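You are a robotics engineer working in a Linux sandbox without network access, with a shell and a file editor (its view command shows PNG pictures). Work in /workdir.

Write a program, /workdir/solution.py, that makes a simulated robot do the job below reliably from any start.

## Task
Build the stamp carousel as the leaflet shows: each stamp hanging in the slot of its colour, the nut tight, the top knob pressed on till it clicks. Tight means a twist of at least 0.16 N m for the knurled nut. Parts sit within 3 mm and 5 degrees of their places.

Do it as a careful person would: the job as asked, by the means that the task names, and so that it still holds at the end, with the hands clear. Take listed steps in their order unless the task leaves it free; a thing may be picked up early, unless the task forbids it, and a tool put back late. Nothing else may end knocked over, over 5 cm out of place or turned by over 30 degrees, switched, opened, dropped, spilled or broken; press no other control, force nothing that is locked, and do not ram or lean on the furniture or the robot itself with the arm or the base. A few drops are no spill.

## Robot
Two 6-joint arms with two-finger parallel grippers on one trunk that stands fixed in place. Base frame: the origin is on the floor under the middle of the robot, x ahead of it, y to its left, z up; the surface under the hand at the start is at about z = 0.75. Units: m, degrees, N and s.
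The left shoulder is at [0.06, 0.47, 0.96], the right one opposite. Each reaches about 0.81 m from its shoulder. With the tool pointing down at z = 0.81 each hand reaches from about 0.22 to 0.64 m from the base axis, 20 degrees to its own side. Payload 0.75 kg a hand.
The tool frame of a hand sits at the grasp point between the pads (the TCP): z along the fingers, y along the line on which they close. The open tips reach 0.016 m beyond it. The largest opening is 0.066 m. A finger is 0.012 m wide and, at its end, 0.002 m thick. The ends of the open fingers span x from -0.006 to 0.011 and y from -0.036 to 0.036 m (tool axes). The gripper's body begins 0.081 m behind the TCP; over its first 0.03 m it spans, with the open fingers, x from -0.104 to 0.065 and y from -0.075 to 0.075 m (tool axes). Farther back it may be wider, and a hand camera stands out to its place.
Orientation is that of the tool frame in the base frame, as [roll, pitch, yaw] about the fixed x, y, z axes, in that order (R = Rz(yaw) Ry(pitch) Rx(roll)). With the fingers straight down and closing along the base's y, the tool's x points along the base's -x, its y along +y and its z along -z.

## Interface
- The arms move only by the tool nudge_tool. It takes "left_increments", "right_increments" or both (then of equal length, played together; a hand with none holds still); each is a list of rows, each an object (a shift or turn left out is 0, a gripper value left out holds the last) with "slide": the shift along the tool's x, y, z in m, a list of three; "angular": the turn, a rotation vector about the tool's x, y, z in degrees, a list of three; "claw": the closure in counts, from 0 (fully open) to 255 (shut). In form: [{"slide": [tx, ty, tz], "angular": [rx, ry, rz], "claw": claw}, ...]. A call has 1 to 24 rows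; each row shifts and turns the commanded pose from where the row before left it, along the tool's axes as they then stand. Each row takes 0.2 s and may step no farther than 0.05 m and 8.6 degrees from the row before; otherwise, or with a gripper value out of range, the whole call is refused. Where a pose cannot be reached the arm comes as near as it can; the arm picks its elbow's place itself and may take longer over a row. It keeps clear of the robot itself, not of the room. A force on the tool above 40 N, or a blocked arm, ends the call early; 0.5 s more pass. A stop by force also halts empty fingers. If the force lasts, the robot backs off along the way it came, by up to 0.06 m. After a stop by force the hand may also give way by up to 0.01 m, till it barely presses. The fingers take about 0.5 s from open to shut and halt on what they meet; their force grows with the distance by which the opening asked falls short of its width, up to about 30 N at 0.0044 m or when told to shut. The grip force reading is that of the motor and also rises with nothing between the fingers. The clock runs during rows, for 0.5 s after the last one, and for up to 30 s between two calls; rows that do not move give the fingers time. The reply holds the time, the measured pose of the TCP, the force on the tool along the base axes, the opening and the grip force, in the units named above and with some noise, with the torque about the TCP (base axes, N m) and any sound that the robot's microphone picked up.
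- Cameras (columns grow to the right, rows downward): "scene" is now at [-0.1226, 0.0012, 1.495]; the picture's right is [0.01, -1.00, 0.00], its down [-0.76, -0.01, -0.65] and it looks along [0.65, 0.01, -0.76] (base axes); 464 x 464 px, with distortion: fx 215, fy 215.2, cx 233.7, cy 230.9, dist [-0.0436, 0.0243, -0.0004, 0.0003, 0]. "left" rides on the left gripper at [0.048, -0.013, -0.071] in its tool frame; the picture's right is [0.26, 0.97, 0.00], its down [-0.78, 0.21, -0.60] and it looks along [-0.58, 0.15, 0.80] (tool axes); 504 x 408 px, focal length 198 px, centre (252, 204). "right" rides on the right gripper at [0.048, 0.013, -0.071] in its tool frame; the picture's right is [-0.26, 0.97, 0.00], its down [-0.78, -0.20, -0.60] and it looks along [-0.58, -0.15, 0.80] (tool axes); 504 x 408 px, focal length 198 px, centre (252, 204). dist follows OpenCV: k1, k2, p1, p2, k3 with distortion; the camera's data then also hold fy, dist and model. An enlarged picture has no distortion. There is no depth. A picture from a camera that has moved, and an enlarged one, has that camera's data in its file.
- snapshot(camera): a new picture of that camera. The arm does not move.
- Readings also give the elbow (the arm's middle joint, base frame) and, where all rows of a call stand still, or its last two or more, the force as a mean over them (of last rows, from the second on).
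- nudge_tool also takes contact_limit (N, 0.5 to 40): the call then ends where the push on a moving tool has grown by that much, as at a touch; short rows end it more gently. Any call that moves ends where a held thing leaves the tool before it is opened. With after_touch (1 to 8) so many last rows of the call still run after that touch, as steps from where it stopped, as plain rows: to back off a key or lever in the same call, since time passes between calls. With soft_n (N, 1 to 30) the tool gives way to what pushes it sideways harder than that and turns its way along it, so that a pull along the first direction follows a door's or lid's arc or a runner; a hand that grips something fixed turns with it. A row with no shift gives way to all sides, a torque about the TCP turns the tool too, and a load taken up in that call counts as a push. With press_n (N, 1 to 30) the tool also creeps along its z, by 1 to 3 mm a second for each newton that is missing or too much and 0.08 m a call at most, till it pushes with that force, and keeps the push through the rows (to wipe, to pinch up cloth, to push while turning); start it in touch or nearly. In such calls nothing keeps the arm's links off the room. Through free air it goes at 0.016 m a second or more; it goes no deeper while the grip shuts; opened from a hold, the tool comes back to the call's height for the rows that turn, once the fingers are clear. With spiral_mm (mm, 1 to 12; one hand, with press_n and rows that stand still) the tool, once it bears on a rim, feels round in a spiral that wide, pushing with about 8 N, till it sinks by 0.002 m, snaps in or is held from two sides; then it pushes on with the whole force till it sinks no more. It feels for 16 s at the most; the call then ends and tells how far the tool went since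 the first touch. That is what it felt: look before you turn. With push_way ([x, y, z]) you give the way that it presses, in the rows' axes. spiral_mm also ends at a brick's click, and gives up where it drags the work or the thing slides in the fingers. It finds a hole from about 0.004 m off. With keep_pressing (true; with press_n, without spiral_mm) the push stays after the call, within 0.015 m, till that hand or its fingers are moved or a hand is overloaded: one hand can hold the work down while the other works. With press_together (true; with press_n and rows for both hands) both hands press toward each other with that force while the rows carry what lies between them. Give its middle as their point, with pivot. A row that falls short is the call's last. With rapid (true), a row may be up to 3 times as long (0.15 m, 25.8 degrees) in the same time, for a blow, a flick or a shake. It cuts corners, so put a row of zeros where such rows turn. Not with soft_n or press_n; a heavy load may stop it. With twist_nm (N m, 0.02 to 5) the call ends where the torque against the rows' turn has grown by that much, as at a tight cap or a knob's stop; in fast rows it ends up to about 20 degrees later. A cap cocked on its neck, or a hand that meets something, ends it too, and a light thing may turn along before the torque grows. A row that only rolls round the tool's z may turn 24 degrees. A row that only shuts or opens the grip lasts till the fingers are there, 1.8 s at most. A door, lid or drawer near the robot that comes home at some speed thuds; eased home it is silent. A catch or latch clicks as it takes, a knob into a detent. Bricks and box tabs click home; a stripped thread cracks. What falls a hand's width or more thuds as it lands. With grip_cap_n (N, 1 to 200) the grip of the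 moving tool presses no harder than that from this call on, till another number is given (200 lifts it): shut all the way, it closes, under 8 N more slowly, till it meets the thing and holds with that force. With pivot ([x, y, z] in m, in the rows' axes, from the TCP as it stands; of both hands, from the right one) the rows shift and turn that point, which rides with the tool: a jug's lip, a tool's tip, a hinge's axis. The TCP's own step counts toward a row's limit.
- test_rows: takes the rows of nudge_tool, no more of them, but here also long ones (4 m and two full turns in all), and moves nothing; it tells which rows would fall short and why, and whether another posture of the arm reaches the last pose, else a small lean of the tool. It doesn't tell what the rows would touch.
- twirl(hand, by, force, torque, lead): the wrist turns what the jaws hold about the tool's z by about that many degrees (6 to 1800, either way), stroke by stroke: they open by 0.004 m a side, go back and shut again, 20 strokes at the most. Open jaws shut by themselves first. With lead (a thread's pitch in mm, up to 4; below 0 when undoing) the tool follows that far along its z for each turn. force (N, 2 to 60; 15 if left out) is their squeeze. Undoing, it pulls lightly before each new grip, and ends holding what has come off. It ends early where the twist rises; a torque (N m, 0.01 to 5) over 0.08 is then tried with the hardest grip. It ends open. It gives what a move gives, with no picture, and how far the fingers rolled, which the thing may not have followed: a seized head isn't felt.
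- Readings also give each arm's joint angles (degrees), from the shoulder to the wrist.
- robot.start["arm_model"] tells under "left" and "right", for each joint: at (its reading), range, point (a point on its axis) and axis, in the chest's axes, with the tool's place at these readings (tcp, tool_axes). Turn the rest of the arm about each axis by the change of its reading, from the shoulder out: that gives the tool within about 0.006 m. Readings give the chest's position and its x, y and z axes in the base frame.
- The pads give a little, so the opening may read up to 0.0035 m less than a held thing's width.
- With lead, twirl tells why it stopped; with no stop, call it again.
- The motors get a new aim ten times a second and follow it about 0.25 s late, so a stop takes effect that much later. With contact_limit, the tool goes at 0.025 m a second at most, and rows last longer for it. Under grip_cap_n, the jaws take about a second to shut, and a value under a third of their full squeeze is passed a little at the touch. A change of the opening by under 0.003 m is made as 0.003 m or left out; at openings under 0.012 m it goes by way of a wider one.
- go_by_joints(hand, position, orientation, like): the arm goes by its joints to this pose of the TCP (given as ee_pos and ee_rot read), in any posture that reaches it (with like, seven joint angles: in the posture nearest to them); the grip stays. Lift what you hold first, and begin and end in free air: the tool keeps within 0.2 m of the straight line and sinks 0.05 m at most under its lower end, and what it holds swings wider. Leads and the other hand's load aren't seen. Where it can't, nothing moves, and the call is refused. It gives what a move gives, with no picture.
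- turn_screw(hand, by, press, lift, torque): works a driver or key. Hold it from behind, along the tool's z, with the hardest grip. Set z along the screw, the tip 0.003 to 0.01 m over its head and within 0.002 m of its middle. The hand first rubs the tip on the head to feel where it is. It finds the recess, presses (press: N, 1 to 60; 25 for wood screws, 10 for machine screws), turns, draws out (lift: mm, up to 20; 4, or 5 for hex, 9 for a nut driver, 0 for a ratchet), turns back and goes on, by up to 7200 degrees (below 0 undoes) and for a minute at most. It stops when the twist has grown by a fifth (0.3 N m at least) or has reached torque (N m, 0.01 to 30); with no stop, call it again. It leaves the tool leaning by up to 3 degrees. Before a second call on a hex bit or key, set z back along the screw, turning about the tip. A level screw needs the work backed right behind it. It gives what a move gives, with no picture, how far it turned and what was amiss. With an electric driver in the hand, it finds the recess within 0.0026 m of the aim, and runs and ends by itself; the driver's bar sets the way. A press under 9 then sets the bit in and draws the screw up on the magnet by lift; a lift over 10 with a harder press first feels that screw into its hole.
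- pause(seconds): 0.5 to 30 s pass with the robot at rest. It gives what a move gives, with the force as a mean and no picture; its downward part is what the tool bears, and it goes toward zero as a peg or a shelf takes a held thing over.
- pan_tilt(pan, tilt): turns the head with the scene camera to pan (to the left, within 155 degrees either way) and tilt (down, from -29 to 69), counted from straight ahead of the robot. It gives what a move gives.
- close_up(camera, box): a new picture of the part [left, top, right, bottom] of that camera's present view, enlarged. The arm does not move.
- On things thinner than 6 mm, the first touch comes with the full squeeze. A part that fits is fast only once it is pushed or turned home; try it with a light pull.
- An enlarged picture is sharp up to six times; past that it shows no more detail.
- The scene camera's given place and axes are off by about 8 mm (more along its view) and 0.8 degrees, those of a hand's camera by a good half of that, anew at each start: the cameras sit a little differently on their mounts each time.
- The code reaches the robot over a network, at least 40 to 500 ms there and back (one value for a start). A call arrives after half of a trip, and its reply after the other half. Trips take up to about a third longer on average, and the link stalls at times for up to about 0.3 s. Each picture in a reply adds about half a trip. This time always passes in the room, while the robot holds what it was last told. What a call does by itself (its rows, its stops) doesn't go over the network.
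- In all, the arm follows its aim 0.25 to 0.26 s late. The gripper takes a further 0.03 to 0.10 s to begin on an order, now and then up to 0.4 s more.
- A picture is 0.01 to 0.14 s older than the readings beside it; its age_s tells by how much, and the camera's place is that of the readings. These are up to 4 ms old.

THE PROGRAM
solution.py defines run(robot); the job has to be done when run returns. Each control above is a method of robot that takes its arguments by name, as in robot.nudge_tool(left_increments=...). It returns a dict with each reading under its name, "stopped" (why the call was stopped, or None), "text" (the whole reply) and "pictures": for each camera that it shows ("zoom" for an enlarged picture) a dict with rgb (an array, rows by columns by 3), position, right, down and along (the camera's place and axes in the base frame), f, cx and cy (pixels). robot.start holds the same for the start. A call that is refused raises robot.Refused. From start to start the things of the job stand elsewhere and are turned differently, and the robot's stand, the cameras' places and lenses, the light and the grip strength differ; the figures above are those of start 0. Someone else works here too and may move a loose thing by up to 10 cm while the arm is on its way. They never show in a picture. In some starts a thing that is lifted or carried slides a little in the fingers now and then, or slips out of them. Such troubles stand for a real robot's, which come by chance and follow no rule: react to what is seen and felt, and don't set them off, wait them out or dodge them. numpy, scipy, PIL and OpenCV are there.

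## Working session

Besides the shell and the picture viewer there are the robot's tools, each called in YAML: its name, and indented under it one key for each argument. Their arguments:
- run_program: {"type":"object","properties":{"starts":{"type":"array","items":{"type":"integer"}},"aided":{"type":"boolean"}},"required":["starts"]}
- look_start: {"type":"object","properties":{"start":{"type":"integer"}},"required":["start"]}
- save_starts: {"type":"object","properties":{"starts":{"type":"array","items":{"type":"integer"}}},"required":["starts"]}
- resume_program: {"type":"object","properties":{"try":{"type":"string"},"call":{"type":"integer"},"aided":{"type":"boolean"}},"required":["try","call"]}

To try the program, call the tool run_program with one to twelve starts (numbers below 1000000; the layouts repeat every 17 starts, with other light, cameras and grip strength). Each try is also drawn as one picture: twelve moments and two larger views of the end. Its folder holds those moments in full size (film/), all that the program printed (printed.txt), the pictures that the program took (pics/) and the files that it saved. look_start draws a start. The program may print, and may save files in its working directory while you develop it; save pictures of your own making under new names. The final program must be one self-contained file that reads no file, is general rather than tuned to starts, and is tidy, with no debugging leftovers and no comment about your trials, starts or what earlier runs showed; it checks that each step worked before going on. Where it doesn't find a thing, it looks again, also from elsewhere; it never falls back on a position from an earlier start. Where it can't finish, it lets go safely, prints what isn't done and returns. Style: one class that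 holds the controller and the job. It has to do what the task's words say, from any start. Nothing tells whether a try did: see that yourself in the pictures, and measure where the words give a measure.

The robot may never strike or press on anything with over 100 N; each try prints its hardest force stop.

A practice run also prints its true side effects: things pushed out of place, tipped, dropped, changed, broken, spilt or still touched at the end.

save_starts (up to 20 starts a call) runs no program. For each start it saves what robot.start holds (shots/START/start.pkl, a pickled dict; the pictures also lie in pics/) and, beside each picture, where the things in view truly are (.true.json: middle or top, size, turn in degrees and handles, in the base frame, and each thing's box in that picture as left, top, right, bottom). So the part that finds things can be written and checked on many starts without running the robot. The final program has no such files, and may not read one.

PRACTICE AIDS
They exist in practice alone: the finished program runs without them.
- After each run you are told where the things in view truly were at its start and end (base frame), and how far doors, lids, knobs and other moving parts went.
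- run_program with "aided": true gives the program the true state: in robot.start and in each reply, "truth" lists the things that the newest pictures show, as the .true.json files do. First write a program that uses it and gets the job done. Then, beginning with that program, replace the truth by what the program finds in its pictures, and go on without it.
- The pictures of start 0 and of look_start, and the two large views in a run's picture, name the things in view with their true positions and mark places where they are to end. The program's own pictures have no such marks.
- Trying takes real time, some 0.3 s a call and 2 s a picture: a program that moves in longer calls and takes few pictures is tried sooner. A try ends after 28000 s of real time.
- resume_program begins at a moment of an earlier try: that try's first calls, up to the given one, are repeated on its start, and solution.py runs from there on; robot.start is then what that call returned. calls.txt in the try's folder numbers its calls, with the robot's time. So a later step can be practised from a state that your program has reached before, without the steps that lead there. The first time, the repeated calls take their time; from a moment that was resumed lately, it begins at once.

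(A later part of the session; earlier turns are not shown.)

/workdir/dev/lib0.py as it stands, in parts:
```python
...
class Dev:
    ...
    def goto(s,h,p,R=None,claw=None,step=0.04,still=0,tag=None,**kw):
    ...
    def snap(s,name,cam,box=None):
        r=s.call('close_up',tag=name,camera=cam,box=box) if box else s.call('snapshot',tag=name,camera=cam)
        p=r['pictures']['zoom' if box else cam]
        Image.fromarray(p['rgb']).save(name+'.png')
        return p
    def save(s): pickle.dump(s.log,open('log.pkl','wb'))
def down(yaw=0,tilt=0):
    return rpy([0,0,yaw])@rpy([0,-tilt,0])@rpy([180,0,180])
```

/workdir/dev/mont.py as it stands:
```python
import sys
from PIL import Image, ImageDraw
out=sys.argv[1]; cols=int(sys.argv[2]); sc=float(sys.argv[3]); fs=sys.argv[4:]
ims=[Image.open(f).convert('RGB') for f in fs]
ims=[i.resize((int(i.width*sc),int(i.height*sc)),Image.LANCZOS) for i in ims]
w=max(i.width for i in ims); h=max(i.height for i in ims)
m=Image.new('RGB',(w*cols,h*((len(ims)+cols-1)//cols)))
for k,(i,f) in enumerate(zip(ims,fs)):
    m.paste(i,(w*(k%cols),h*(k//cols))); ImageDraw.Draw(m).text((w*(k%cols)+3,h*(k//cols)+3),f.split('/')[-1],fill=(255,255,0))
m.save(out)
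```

View /workdir/pics/a.png

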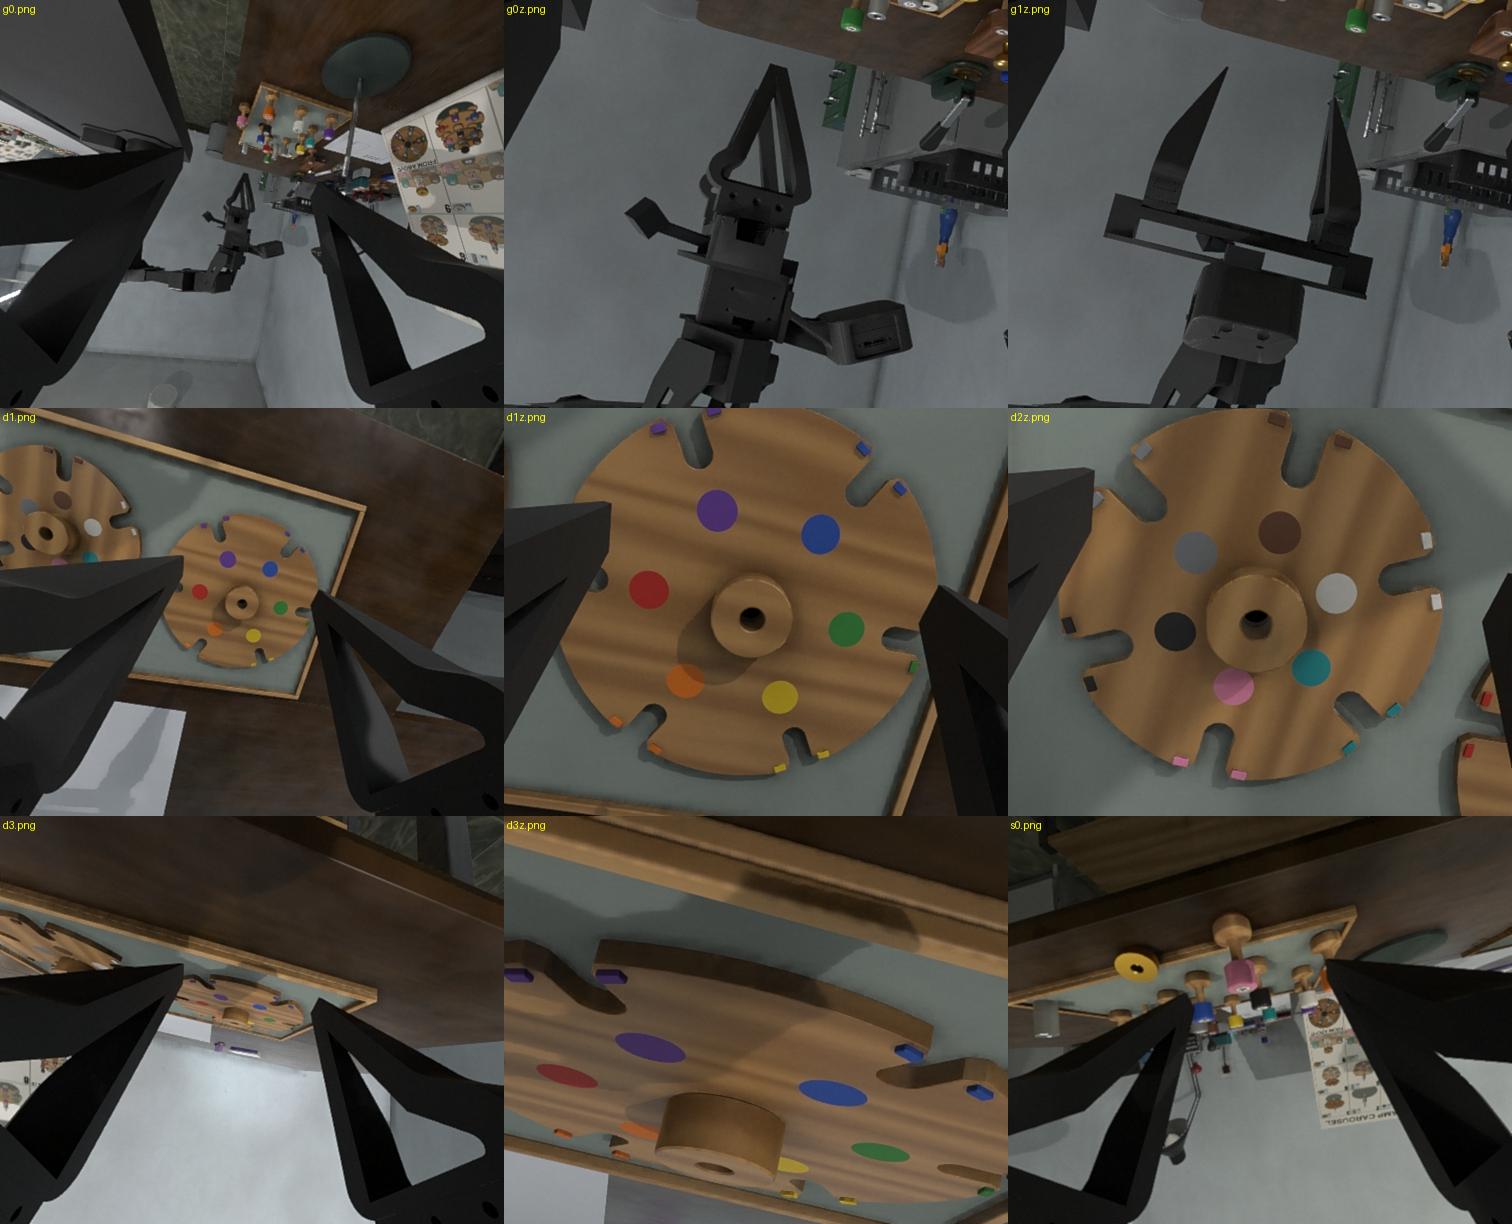

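View /workdir/pics/b.png

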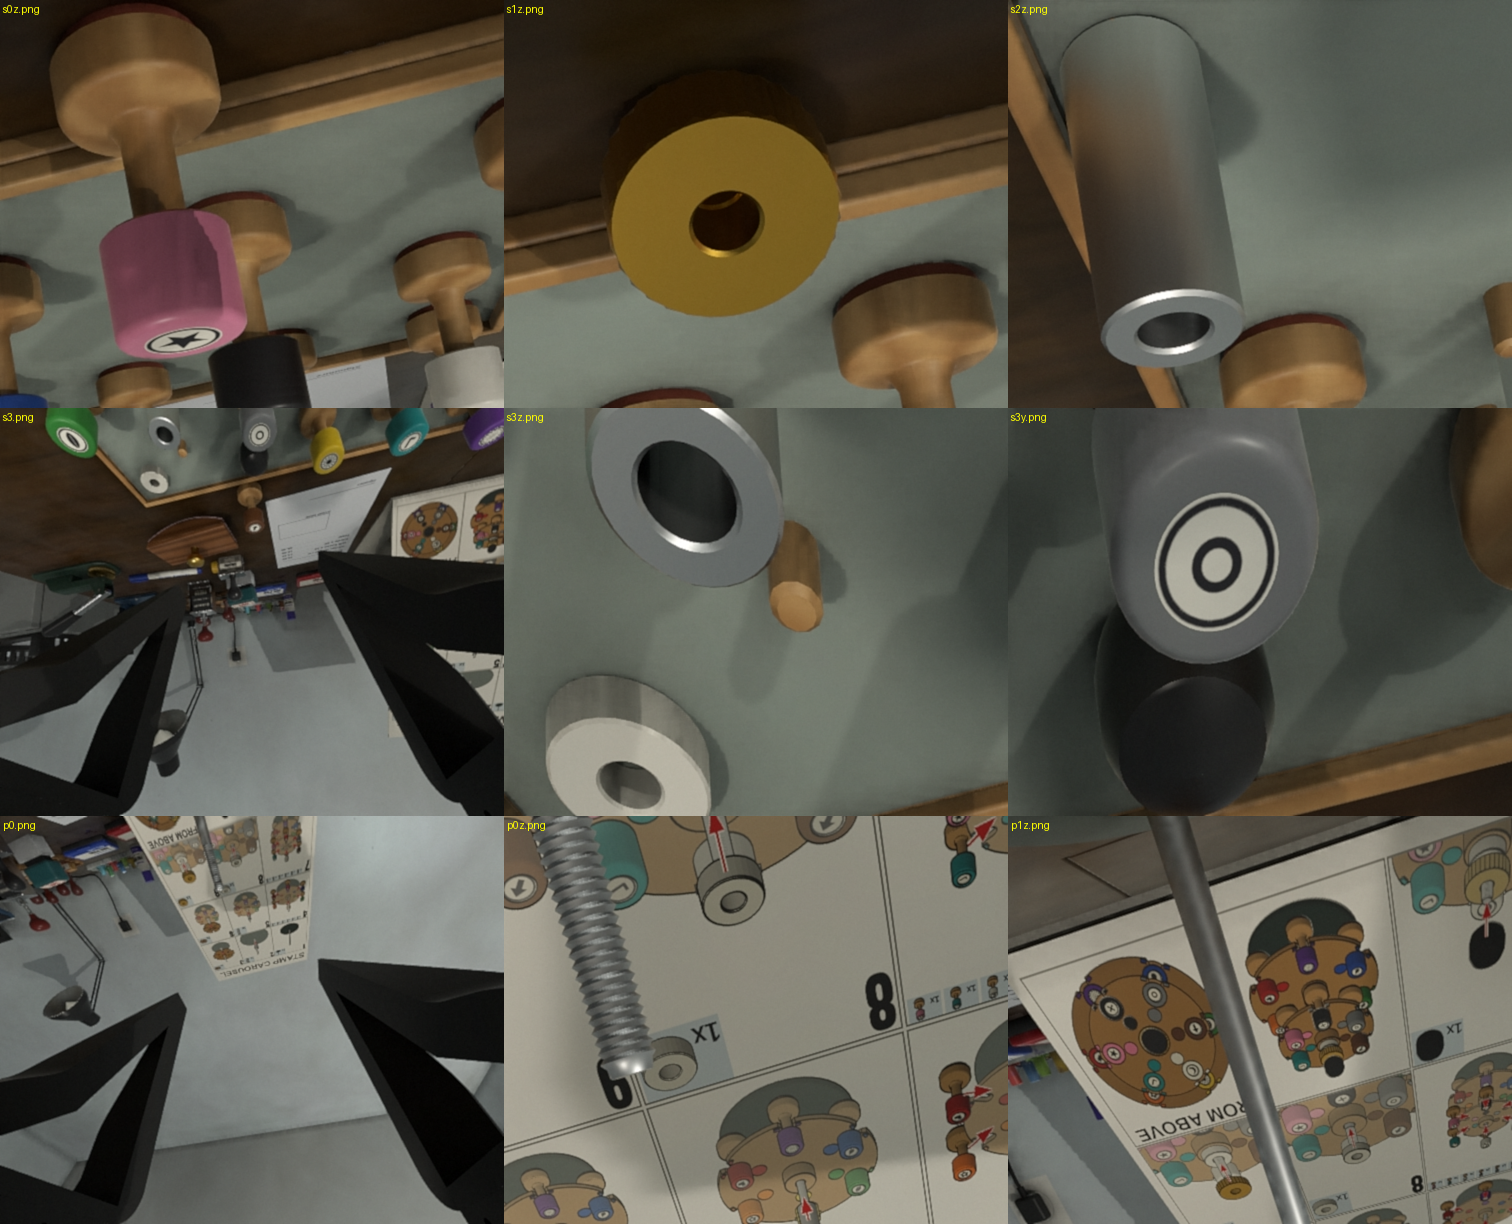

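```bash
cd /workdir; cat > dev/topdown.py <<'EOF'
import pickle,json,numpy as np,cv2
from PIL import Image
def proj(p,X):
    d=X-p['position']; z=d@p['along']; x=d@p['right']/z; y=d@p['down']/z
    if 'dist' in p:
        k1,k2,p1,p2,k3=p['dist']; r2=x*x+y*y; k=1+k1*r2+k2*r2*r2
        x,y=x*k+2*p1*x*y+p2*(r2+2*x*x), y*k+p1*(r2+2*y*y)+2*p2*x*y
    return np.stack([p['cx']+p['f']*x,p['cy']+p.get('fy',p['f'])*y],-1)
S=400
ims=[]
for s in range(17):
    st=pickle.load(open(f'shots/{s}/start.pkl','rb')); p=st['pictures']['scene']
    xs=0.8-np.arange(int(0.65*S))/S; ys=0.72-np.arange(int(1.3*S))/S
    X=np.stack(list(np.meshgrid(xs,ys,indexing='ij'))+[np.full((len(xs),len(ys)),0.75)],-1)
    uv=proj(p,X).astype(np.float32)
    im=cv2.remap(p['rgb'],uv[...,0],uv[...,1],cv2.INTER_CUBIC)
    im=(255*(im/255.)**0.6).astype(np.uint8).copy()
    for y in (0.47,-0.47):
        for r,c in ((0.56,(0,255,0)),(0.70,(255,0,0))):
            cv2.circle(im,(int((0.72-y)*S),int((0.8-0.06)*S)),int(r*S),c,1)
    cv2.putText(im,str(s),(5,20),0,0.7,(255,255,0),2)
    ims.append(im)
ims.append(ims[0]*0)
Image.fromarray(np.vstack([np.hstack(ims[i:i+3]) for i in range(0,18,3)])).save('pics/a.png')
EOF
python3 dev/topdown.py
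```

```text
(no output)
```

View /workdir/pics/a.png

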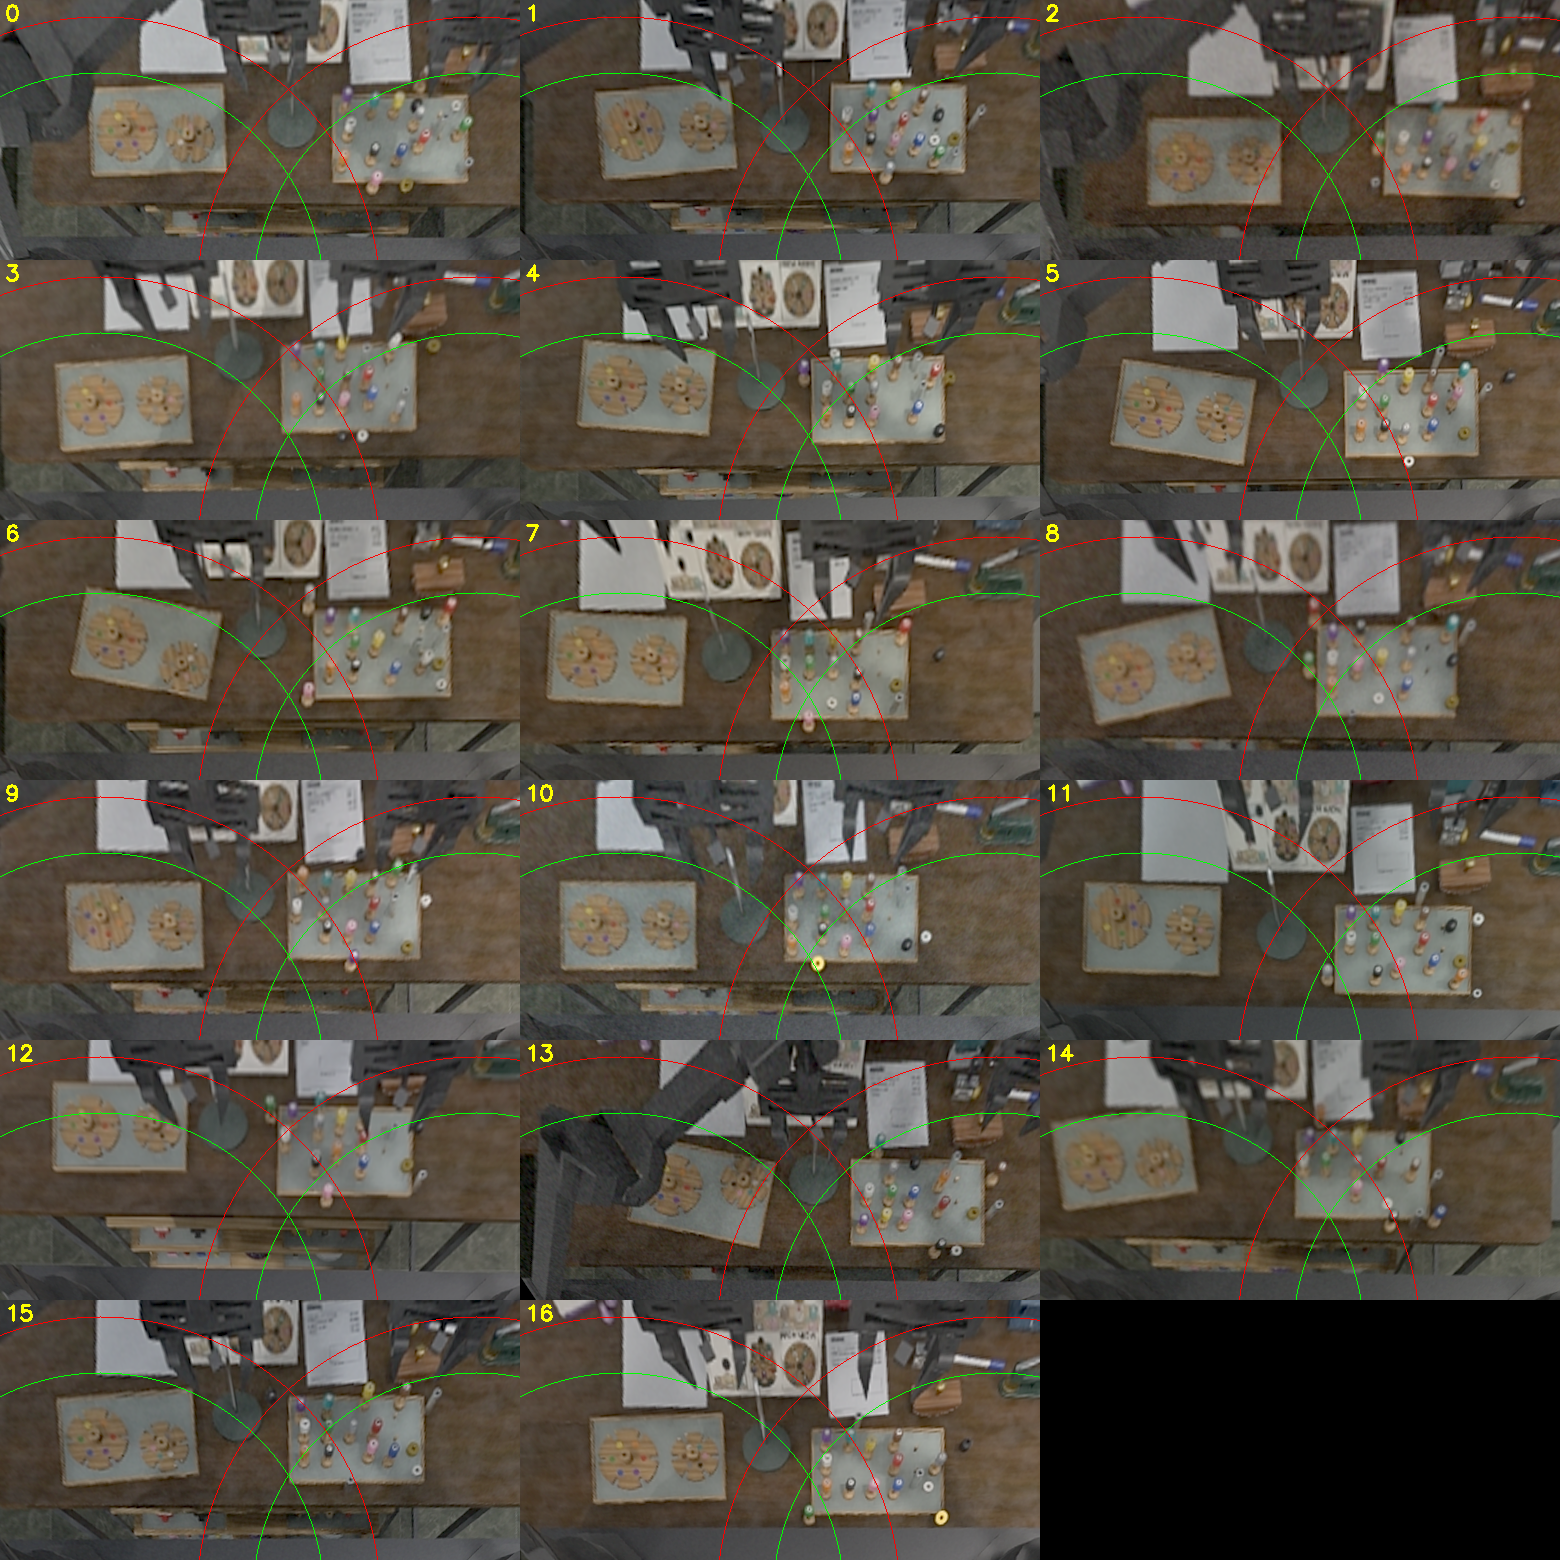

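```bash
cd /workdir; cat dev/lib0.py > solution.py; cat >> solution.py <<'EOF'
def run(robot):
    d=Dev(robot)
    print(time.time())
    T=robot.start['truth']
    st=np.array([t['centre'] for t in T if t['name']=='knob stamp']); c=st.mean(0)
    foot=np.array([t['centre'] for t in T if t['name']=='carousel foot'][0])
    ld=np.array([t['centre'] for t in T if 'large' in t['name']][0]); sd=np.array([t['centre'] for t in T if 'small' in t['name']][0])
    d.goto('left',[0.25,0.5,1.05],down()); d.goto('right',[0.22,-0.55,1.05],down())
    p=d.snap('scene','scene')
    def pr(X):
        e=np.array(X)-p['position']
        return np.array([p['cx']+p['f']*e@p['right']/(e@p['along']),p['cy']+p['f']*e@p['down']/(e@p['along'])])
    for n,X in (('sz_a',c+[0,0.1,0]),('sz_b',c-[0,0.1,0]),('sz_f',foot),('sz_d',(ld+sd)/2),('sz_l',foot+[0.25,0,0.05])):
        u=pr(X); d.snap(n,'scene',[int(u[0]-42),int(u[1]-42),int(u[0]+42),int(u[1]+42)])
    k=0
    rng=np.random.default_rng(1)
    for h,cen,sh in (('right',c,np.array([0.06,-0.47])),('left',(ld+sd)/2,np.array([0.06,0.47]))):
        az0=np.degrees(np.arctan2(*(cen[:2]-sh)[::-1]))
        for tilt,daz,dist,off in [(0,0,.2,0),(0,0,.13,0),(20,0,.15,0),(40,0,.16,0),(40,25,.16,0),(40,-25,.16,0),(20,-40,.15,0),(20,40,.15,0),(0,70,.15,0),(0,-70,.15,0),(-20,0,.15,0),(0,0,.13,0),(20,0,.15,0.08),(35,0,.15,0.08),(35,0,.15,-0.05),(20,0,.15,0)]:
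            R=down(az0+daz,tilt)
            el=np.radians(max(90-(tilt+15),42)); a=np.radians(az0+daz)
            cam=cen+[0,0,0.025]+dist*np.array([-np.cos(el)*np.cos(a),-np.cos(el)*np.sin(a),np.sin(el)])+off*np.array([np.cos(a),np.sin(a),0])
            P=cam-R@[0.048,0,-0.071]; P[2]=max(P[2],0.86 if h=='right' else 0.83)
            d.goto(h,P,R); d.snap('%s%02d'%(h,k),h); k+=1
        d.goto(h,[0.25,sh[1],1.05],down())
    print(time.time())
    d.save()
EOF
```

```text
(no output)
```

run_program:
  starts: [1,3,4,12]
  aided: true

```text
start 1: the program ran to its end; ended at 84 s after 74 calls; force stops 0; side effects: none; picture: runs/006_start1/film.png
truly, at the start (base frame, m): carousel foot middle [0.471, 0.059, 0.839], turned -178.0 degrees; short sleeve middle [0.39, -0.346, 0.773], turned 14.0 degrees; large slotted disc middle [0.469, 0.43, 0.764], turned 24.0 degrees; knob stamp middle [0.459, -0.221, 0.781], turned 89.0 degrees; knob stamp middle [0.391, -0.094, 0.781], turned 165.0 degrees; knob stamp middle [0.528, -0.203, 0.781], turned -17.0 degrees; knob stamp middle [0.383, -0.304, 0.781], turned 165.0 degrees; knob stamp middle [0.411, -0.257, 0.781], turned 57.0 degrees; knob stamp middle [0.47, -0.151, 0.781], turned 131.0 degrees; long sleeve middle [0.479, -0.401, 0.775], turned -141.0 degrees; small slotted disc middle [0.474, 0.259, 0.764], turned -85.0 degrees; knob stamp middle [0.412, -0.201, 0.781], turned -91.0 degrees; knob stamp middle [0.529, -0.147, 0.781], turned -54.0 degrees; knob stamp middle [0.472, -0.09, 0.781], turned -17.0 degrees; knob stamp middle [0.512, -0.266, 0.781], turned 166.0 degrees; knob stamp middle [0.349, -0.188, 0.776], turned -136.0 degrees
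truly, at the end (base frame, m): carousel foot middle [0.471, 0.059, 0.839], turned -178.0 degrees; short sleeve middle [0.39, -0.346, 0.773], turned 14.0 degrees; large slotted disc middle [0.469, 0.43, 0.764], turned 24.0 degrees; knob stamp middle [0.459, -0.221, 0.781], turned 89.0 degrees; knob stamp middle [0.391, -0.094, 0.781], turned 165.0 degrees; knob stamp middle [0.528, -0.203, 0.781], turned -17.0 degrees; knob stamp middle [0.383, -0.304, 0.781], turned 165.0 degrees; knob stamp middle [0.411, -0.257, 0.781], turned 57.0 degrees; knob stamp middle [0.47, -0.151, 0.781], turned 131.0 degrees; long sleeve middle [0.479, -0.401, 0.775], turned -141.0 degrees; small slotted disc middle [0.474, 0.259, 0.764], turned -85.0 degrees; knob stamp middle [0.412, -0.201, 0.781], turned -91.0 degrees; knob stamp middle [0.529, -0.147, 0.781], turned -54.0 degrees; knob stamp middle [0.472, -0.09, 0.781], turned -17.0 degrees; knob stamp middle [0.512, -0.266, 0.781], turned 166.0 degrees; knob stamp middle [0.349, -0.188, 0.776], turned -136.0 degrees
1798383704.4061344
1798383799.9793656

start 3: the program ran to its end; ended at 71 s after 74 calls; force stops 0; side effects: none; picture: runs/006_start3/film.png
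truly, at the start (base frame, m): carousel foot middle [0.545, 0.128, 0.839], turned 178.0 degrees; short sleeve middle [0.43, -0.272, 0.773], turned -77.0 degrees; large slotted disc middle [0.429, 0.49, 0.764], turned -87.0 degrees; knob stamp middle [0.463, -0.182, 0.781], turned -90.0 degrees; knob stamp middle [0.404, -0.015, 0.781], turned -53.0 degrees; knob stamp middle [0.539, -0.124, 0.781], turned -156.0 degrees; knob stamp middle [0.463, -0.07, 0.781], turned 21.0 degrees; knob stamp middle [0.417, -0.193, 0.781], turned -112.0 degrees; knob stamp middle [0.52, -0.014, 0.781], turned 95.0 degrees; long sleeve middle [0.515, -0.177, 0.78], turned -130.0 degrees; small slotted disc middle [0.438, 0.324, 0.764], turned -87.0 degrees; knob stamp middle [0.405, -0.127, 0.781], turned -90.0 degrees; knob stamp middle [0.521, -0.07, 0.781], turned -53.0 degrees; knob stamp middle [0.536, -0.243, 0.781], turned -6.0 degrees; knob stamp middle [0.459, -0.133, 0.781], turned -169.0 degrees; knob stamp middle [0.386, -0.257, 0.781], turned -98.0 degrees
truly, at the end (base frame, m): carousel foot middle [0.545, 0.128, 0.839], turned 178.0 degrees; short sleeve middle [0.43, -0.272, 0.773], turned -77.0 degrees; large slotted disc middle [0.429, 0.49, 0.764], turned -87.0 degrees; knob stamp middle [0.463, -0.182, 0.781], turned -90.0 degrees; knob stamp middle [0.404, -0.015, 0.781], turned -53.0 degrees; knob stamp middle [0.539, -0.124, 0.781], turned -156.0 degrees; knob stamp middle [0.463, -0.07, 0.781], turned 21.0 degrees; knob stamp middle [0.417, -0.193, 0.781], turned -112.0 degrees; knob stamp middle [0.52, -0.014, 0.781], turned 95.0 degrees; long sleeve middle [0.515, -0.177, 0.78], turned -130.0 degrees; small slotted disc middle [0.438, 0.324, 0.764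], turned -87.0 degrees; knob stamp middle [0.405, -0.127, 0.781], turned -90.0 degrees; knob stamp middle [0.521, -0.07, 0.781], turned -53.0 degrees; knob stamp middle [0.536, -0.243, 0.781], turned -6.0 degrees; knob stamp middle [0.459, -0.133, 0.781], turned -169.0 degrees; knob stamp middle [0.386, -0.257, 0.781], turned -98.0 degrees
1798383704.958151
1798383789.9696794

start 4: the program ran to its end; ended at 95 s after 74 calls; force stops 0; side effects: none; picture: runs/006_start4/film.png
truly, at the start (base frame, m): carousel foot middle [0.495, 0.117, 0.839], turned 176.0 degrees; short sleeve middle [0.534, -0.265, 0.773], turned 95.0 degrees; large slotted disc middle [0.499, 0.479, 0.764], turned -95.0 degrees; knob stamp middle [0.493, -0.302, 0.781], turned -169.0 degrees; knob stamp middle [0.397, -0.045, 0.781], turned -53.0 degrees; knob stamp middle [0.513, -0.157, 0.781], turned -16.0 degrees; knob stamp middle [0.455, -0.101, 0.781], turned 21.0 degrees; knob stamp middle [0.405, -0.259, 0.781], turned 154.0 degrees; knob stamp middle [0.509, 0.008, 0.776], turned -33.0 degrees; long sleeve middle [0.455, -0.27, 0.78], turned -90.0 degrees; small slotted disc middle [0.485, 0.313, 0.764], turned -95.0 degrees; knob stamp middle [0.397, -0.157, 0.781], turned -90.0 degrees; knob stamp middle [0.511, -0.07, 0.781], turned 176.0 degrees; knob stamp middle [0.455, -0.045, 0.781], turned -16.0 degrees; knob stamp middle [0.513, -0.213, 0.781], turned 21.0 degrees; knob stamp middle [0.455, -0.157, 0.781], turned 58.0 degrees
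truly, at the end (base frame, m): carousel foot middle [0.495, 0.117, 0.839], turned 176.0 degrees; short sleeve middle [0.534, -0.265, 0.773], turned 95.0 degrees; large slotted disc middle [0.499, 0.479, 0.764], turned -95.0 degrees; knob stamp middle [0.493, -0.302, 0.781], turned -169.0 degrees; knob stamp middle [0.397, -0.045, 0.781], turned -53.0 degrees; knob stamp middle [0.513, -0.157, 0.781], turned -16.0 degrees; knob stamp middle [0.455, -0.101, 0.781], turned 21.0 degrees; knob stamp middle [0.405, -0.259, 0.781], turned 154.0 degrees; knob stamp middle [0.509, 0.008, 0.776], turned -33.0 degrees; long sleeve middle [0.455, -0.27, 0.78], turned -90.0 degrees; small slotted disc middle [0.485, 0.313, 0.764], turned -95.0 degrees; knob stamp middle [0.397, -0.157, 0.781], turned -90.0 degrees; knob stamp middle [0.511, -0.07, 0.781], turned 176.0 degrees; knob stamp middle [0.455, -0.045, 0.781], turned -16.0 degrees; knob stamp middle [0.513, -0.213, 0.781], turned 21.0 degrees; knob stamp middle [0.455, -0.157, 0.781], turned 58.0 degrees
1798383705.0608134
1798383810.07836

start 12: the program ran to its end; ended at 70 s after 74 calls; force stops 0; side effects: none; picture: runs/006_start12/film.png
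truly, at the start (base frame, m): carousel foot middle [0.565, 0.177, 0.839], turned -80.0 degrees; short sleeve middle [0.539, -0.237, 0.773], turned 35.0 degrees; large slotted disc middle [0.556, 0.507, 0.764], turned -90.0 degrees; knob stamp middle [0.505, -0.163, 0.781], turned -90.0 degrees; knob stamp middle [0.478, -0.101, 0.781], turned -37.0 degrees; knob stamp middle [0.553, -0.11, 0.781], turned -1.0 degrees; knob stamp middle [0.583, 0.058, 0.776], turned -66.0 degrees; knob stamp middle [0.447, -0.163, 0.781], turned 58.0 degrees; knob stamp middle [0.563, 0.005, 0.781], turned 95.0 degrees; long sleeve middle [0.418, -0.301, 0.775], turned 2.0 degrees; small slotted disc middle [0.556, 0.34, 0.764], turned -90.0 degrees; knob stamp middle [0.382, -0.081, 0.776], turned 101.0 degrees; knob stamp middle [0.591, -0.06, 0.781], turned 74.0 degrees; knob stamp middle [0.509, 0.021, 0.781], turned -143.0 degrees; knob stamp middle [0.563, -0.163, 0.781], turned 21.0 degrees; knob stamp middle [0.539, -0.058, 0.781], turned -64.0 degrees
truly, at the end (base frame, m): carousel foot middle [0.565, 0.177, 0.839], turned -80.0 degrees; short sleeve middle [0.539, -0.237, 0.773], turned 35.0 degrees; large slotted disc middle [0.556, 0.507, 0.764], turned -90.0 degrees; knob stamp middle [0.505, -0.163, 0.781], turned -90.0 degrees; knob stamp middle [0.478, -0.101, 0.781], turned -37.0 degrees; knob stamp middle [0.553, -0.11, 0.781], turned -1.0 degrees; knob stamp middle [0.583, 0.058, 0.776], turned -66.0 degrees; knob stamp middle [0.447, -0.163, 0.781], turned 58.0 degrees; knob stamp middle [0.563, 0.005, 0.781], turned 95.0 degrees; long sleeve middle [0.418, -0.301, 0.775], turned 2.0 degrees; small slotted disc middle [0.556, 0.34, 0.764], turned -90.0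 degrees; knob stamp middle [0.382, -0.081, 0.776], turned 101.0 degrees; knob stamp middle [0.591, -0.06, 0.781], turned 74.0 degrees; knob stamp middle [0.509, 0.021, 0.781], turned -143.0 degrees; knob stamp middle [0.563, -0.163, 0.781], turned 21.0 degrees; knob stamp middle [0.539, -0.058, 0.781], turned -64.0 degrees
1798383704.4066713
1798383791.161259
```

```bash
cd /workdir; ls runs; tail -n 3 runs/00[6-9]*/printed.txt
```

```text
001_start0
003_start0
004_start0
005_start0
006_start1
006_start12
006_start3
006_start4
==> runs/006_start1/printed.txt <==
1798383704.4061344
1798383799.9793656

==> runs/006_start12/printed.txt <==
1798383704.4066713
1798383791.161259

==> runs/006_start3/printed.txt <==
1798383704.958151
1798383789.9696794

==> runs/006_start4/printed.txt <==
1798383705.0608134
1798383810.07836
```

```bash
cd /workdir; R=runs/006_start3; python3 dev/mont.py pics/a.png 4 0.75 $R/right0[0-9].png $R/right1[0-1].png $R/left1[6-9].png;  python3 dev/mont.py pics/b.png 4 0.85 runs/006_start{1,3,4,12}/sz_a.png runs/006_start{1,3,4,12}/sz_l.png runs/006_start{1,3,4,12}/sz_d.png
```

```text
(no output)
```

View /workdir/pics/a.png

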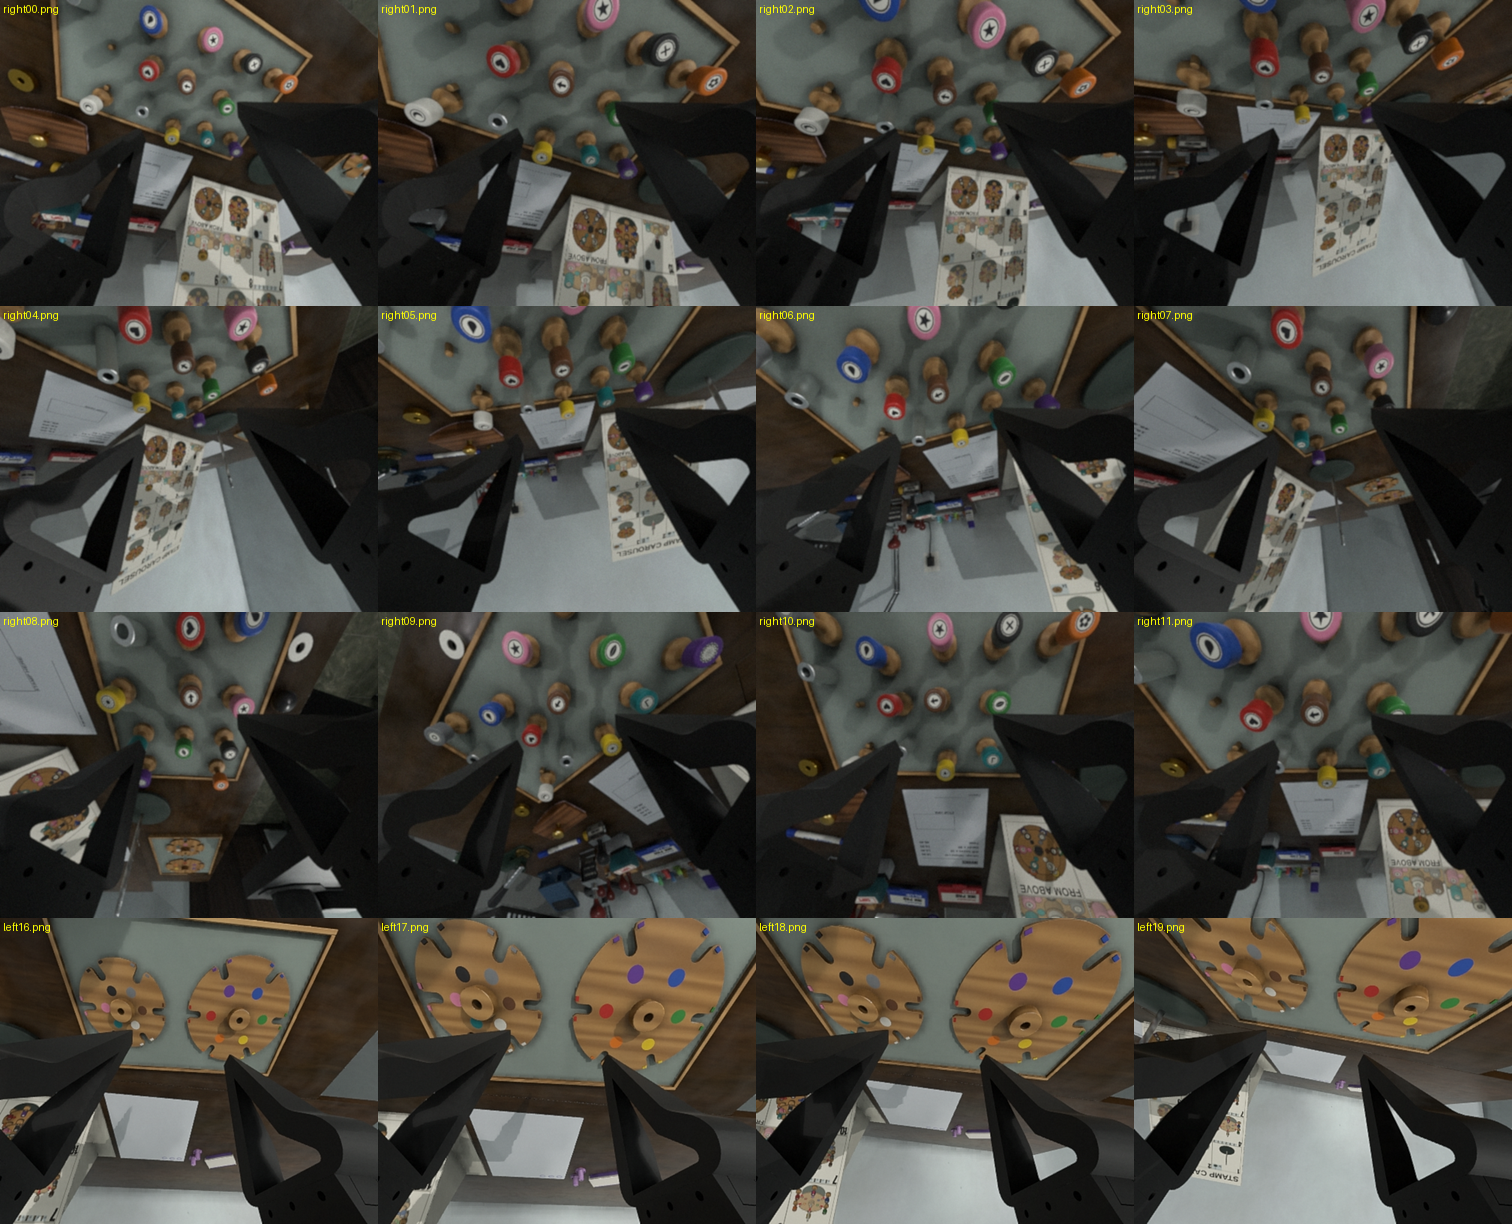

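View /workdir/pics/b.png

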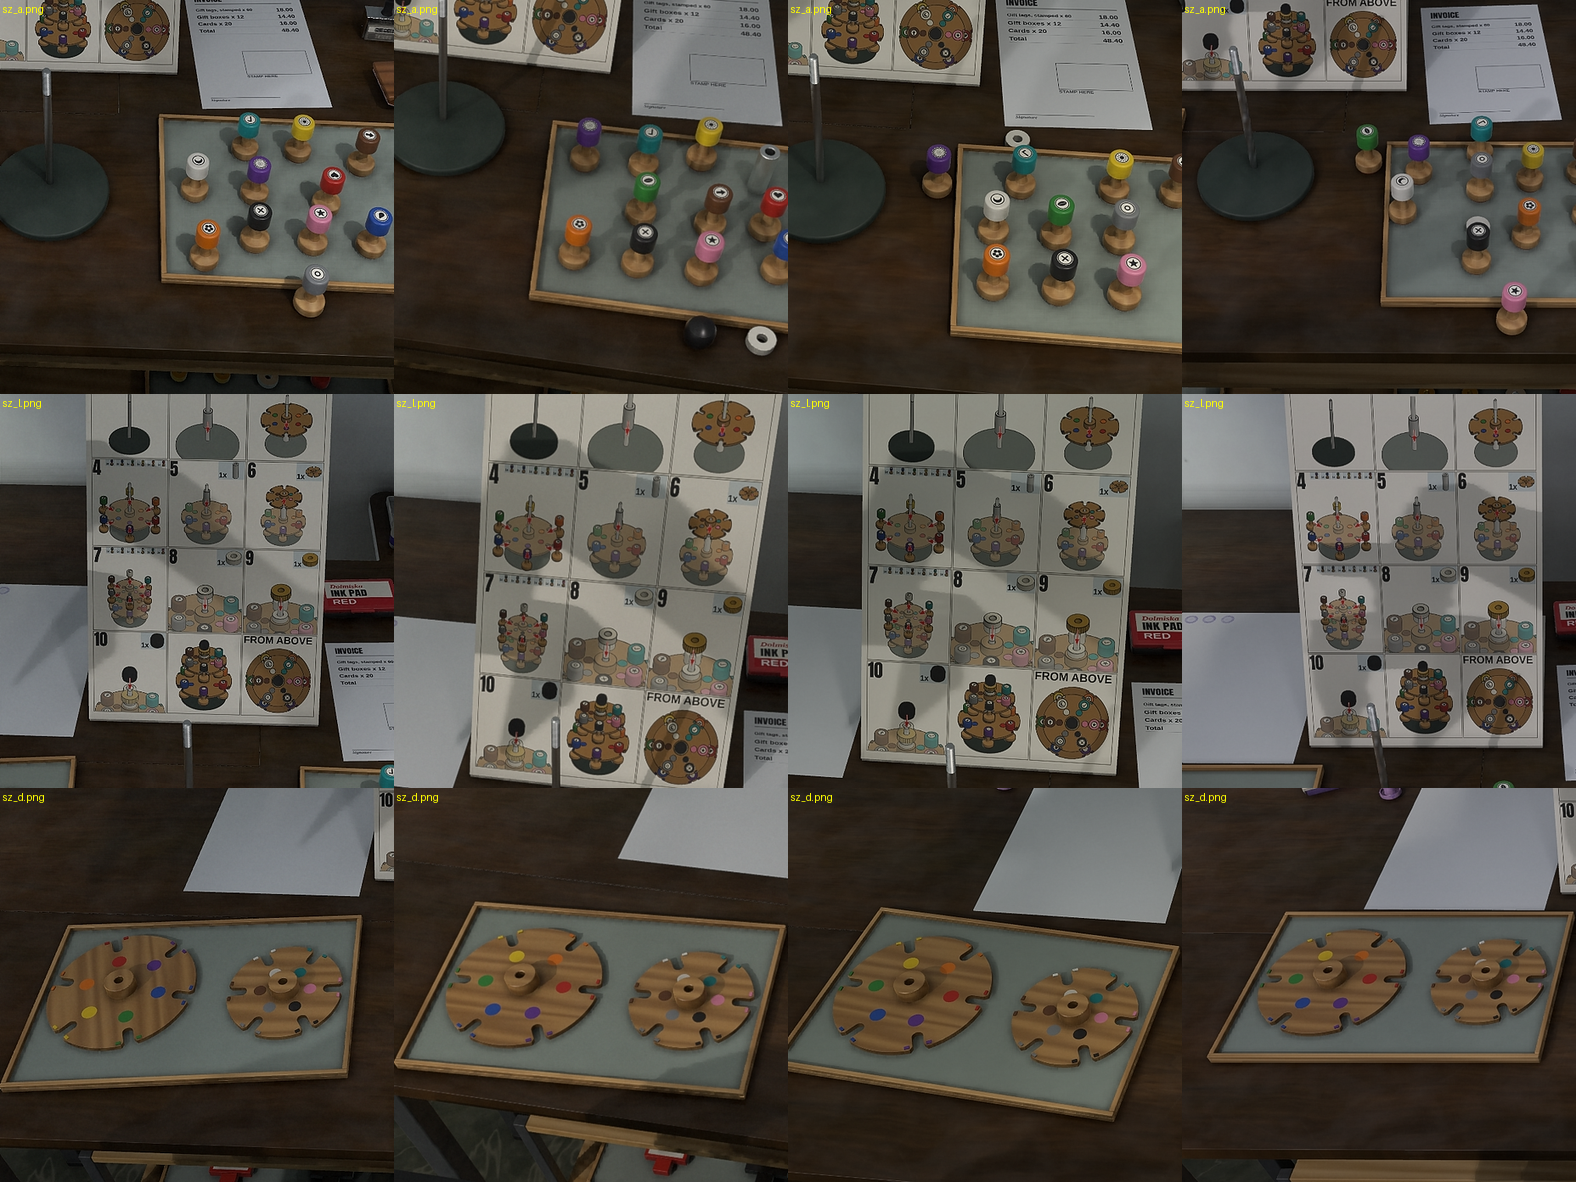

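```bash
cd /workdir; cat > dev/vis0.py <<'EOF'
import numpy as np, cv2, pickle
from PIL import Image
from scipy.spatial.transform import Rotation as Rot
class Cam:
    def __init__(s,p,rgb=None):
        s.rgb=p.get('rgb',rgb); s.t=np.array(p['position'],float)
        u,_,vt=np.linalg.svd(np.array([p['right'],p['down'],p['along']],float).T); s.R=u@vt
        s.f=p['f']; s.c=np.array([p['cx'],p['cy']])
    def proj(s,X):
        d=(np.asarray(X)-s.t)@s.R
        return s.c+s.f*d[...,:2]/np.maximum(d[...,2:],1e-4)
    def ray(s,uv):
        uv=np.asarray(uv,float); return np.concatenate([(uv-s.c)/s.f,np.ones(uv.shape[:-1]+(1,))],-1)@s.R.T
    def onz(s,uv,z):
        r=s.ray(uv); return s.t+r*((z-s.t[2])/r[...,2:])
    def top(s,z,x0,x1,y0,y1,res):
        xs=np.arange(x0,x1,res); ys=np.arange(y0,y1,res)
        X=np.stack(list(np.meshgrid(xs,ys,indexing='ij'))+[np.full((len(xs),len(ys)),z)],-1)
        uv=s.proj(X).astype(np.float32)
        return cv2.remap(s.rgb,uv[...,0],uv[...,1],cv2.INTER_LINEAR),xs,ys
def load(run):
    L=pickle.load(open(run+'/log.pkl','rb')); out={}; last=L[0][2]
    for l in L[1:]:
        if 'left_ee_pos' in l[2]: last=l[2]
        if l[0] in('snapshot','close_up'):
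            c=Cam(list(l[6].values())[0],np.array(Image.open(run+'/'+l[4]+'.png'))); c.read=last; c.own=l[2]; c.cmd=l[3]; out[l[4]]=c
    return L,out
EOF
cat > dev/an2.py <<'EOF'
import sys; sys.path.insert(0,'dev')
from vis0 import *; from kin import *
np.set_printoptions(suppress=True,precision=1,linewidth=200)
L,C=load('runs/006_start3')
print(C['right00'].own.keys())
ims=[]
for k in ['right00','right03','right10','sz_a']:
    im,xs,ys=C[k].top(0.807,0.35,0.6,-0.3,0.03,0.0005)
    for t in L[0][2]['truth']:
        if 'stamp' in t['name']: cv2.circle(im,(int((t['centre'][1]+.3)/.0005),int((t['centre'][0]-.35)/.0005)),13,(255,0,255))
    ims.append(im)
Image.fromarray(np.vstack([np.hstack(ims[:2]),np.hstack(ims[2:])])).save('pics/a.png')
EOF
python3 dev/an2.py
```

```text
dict_keys(['stopped', 'text', 'taken', 'truth'])
```

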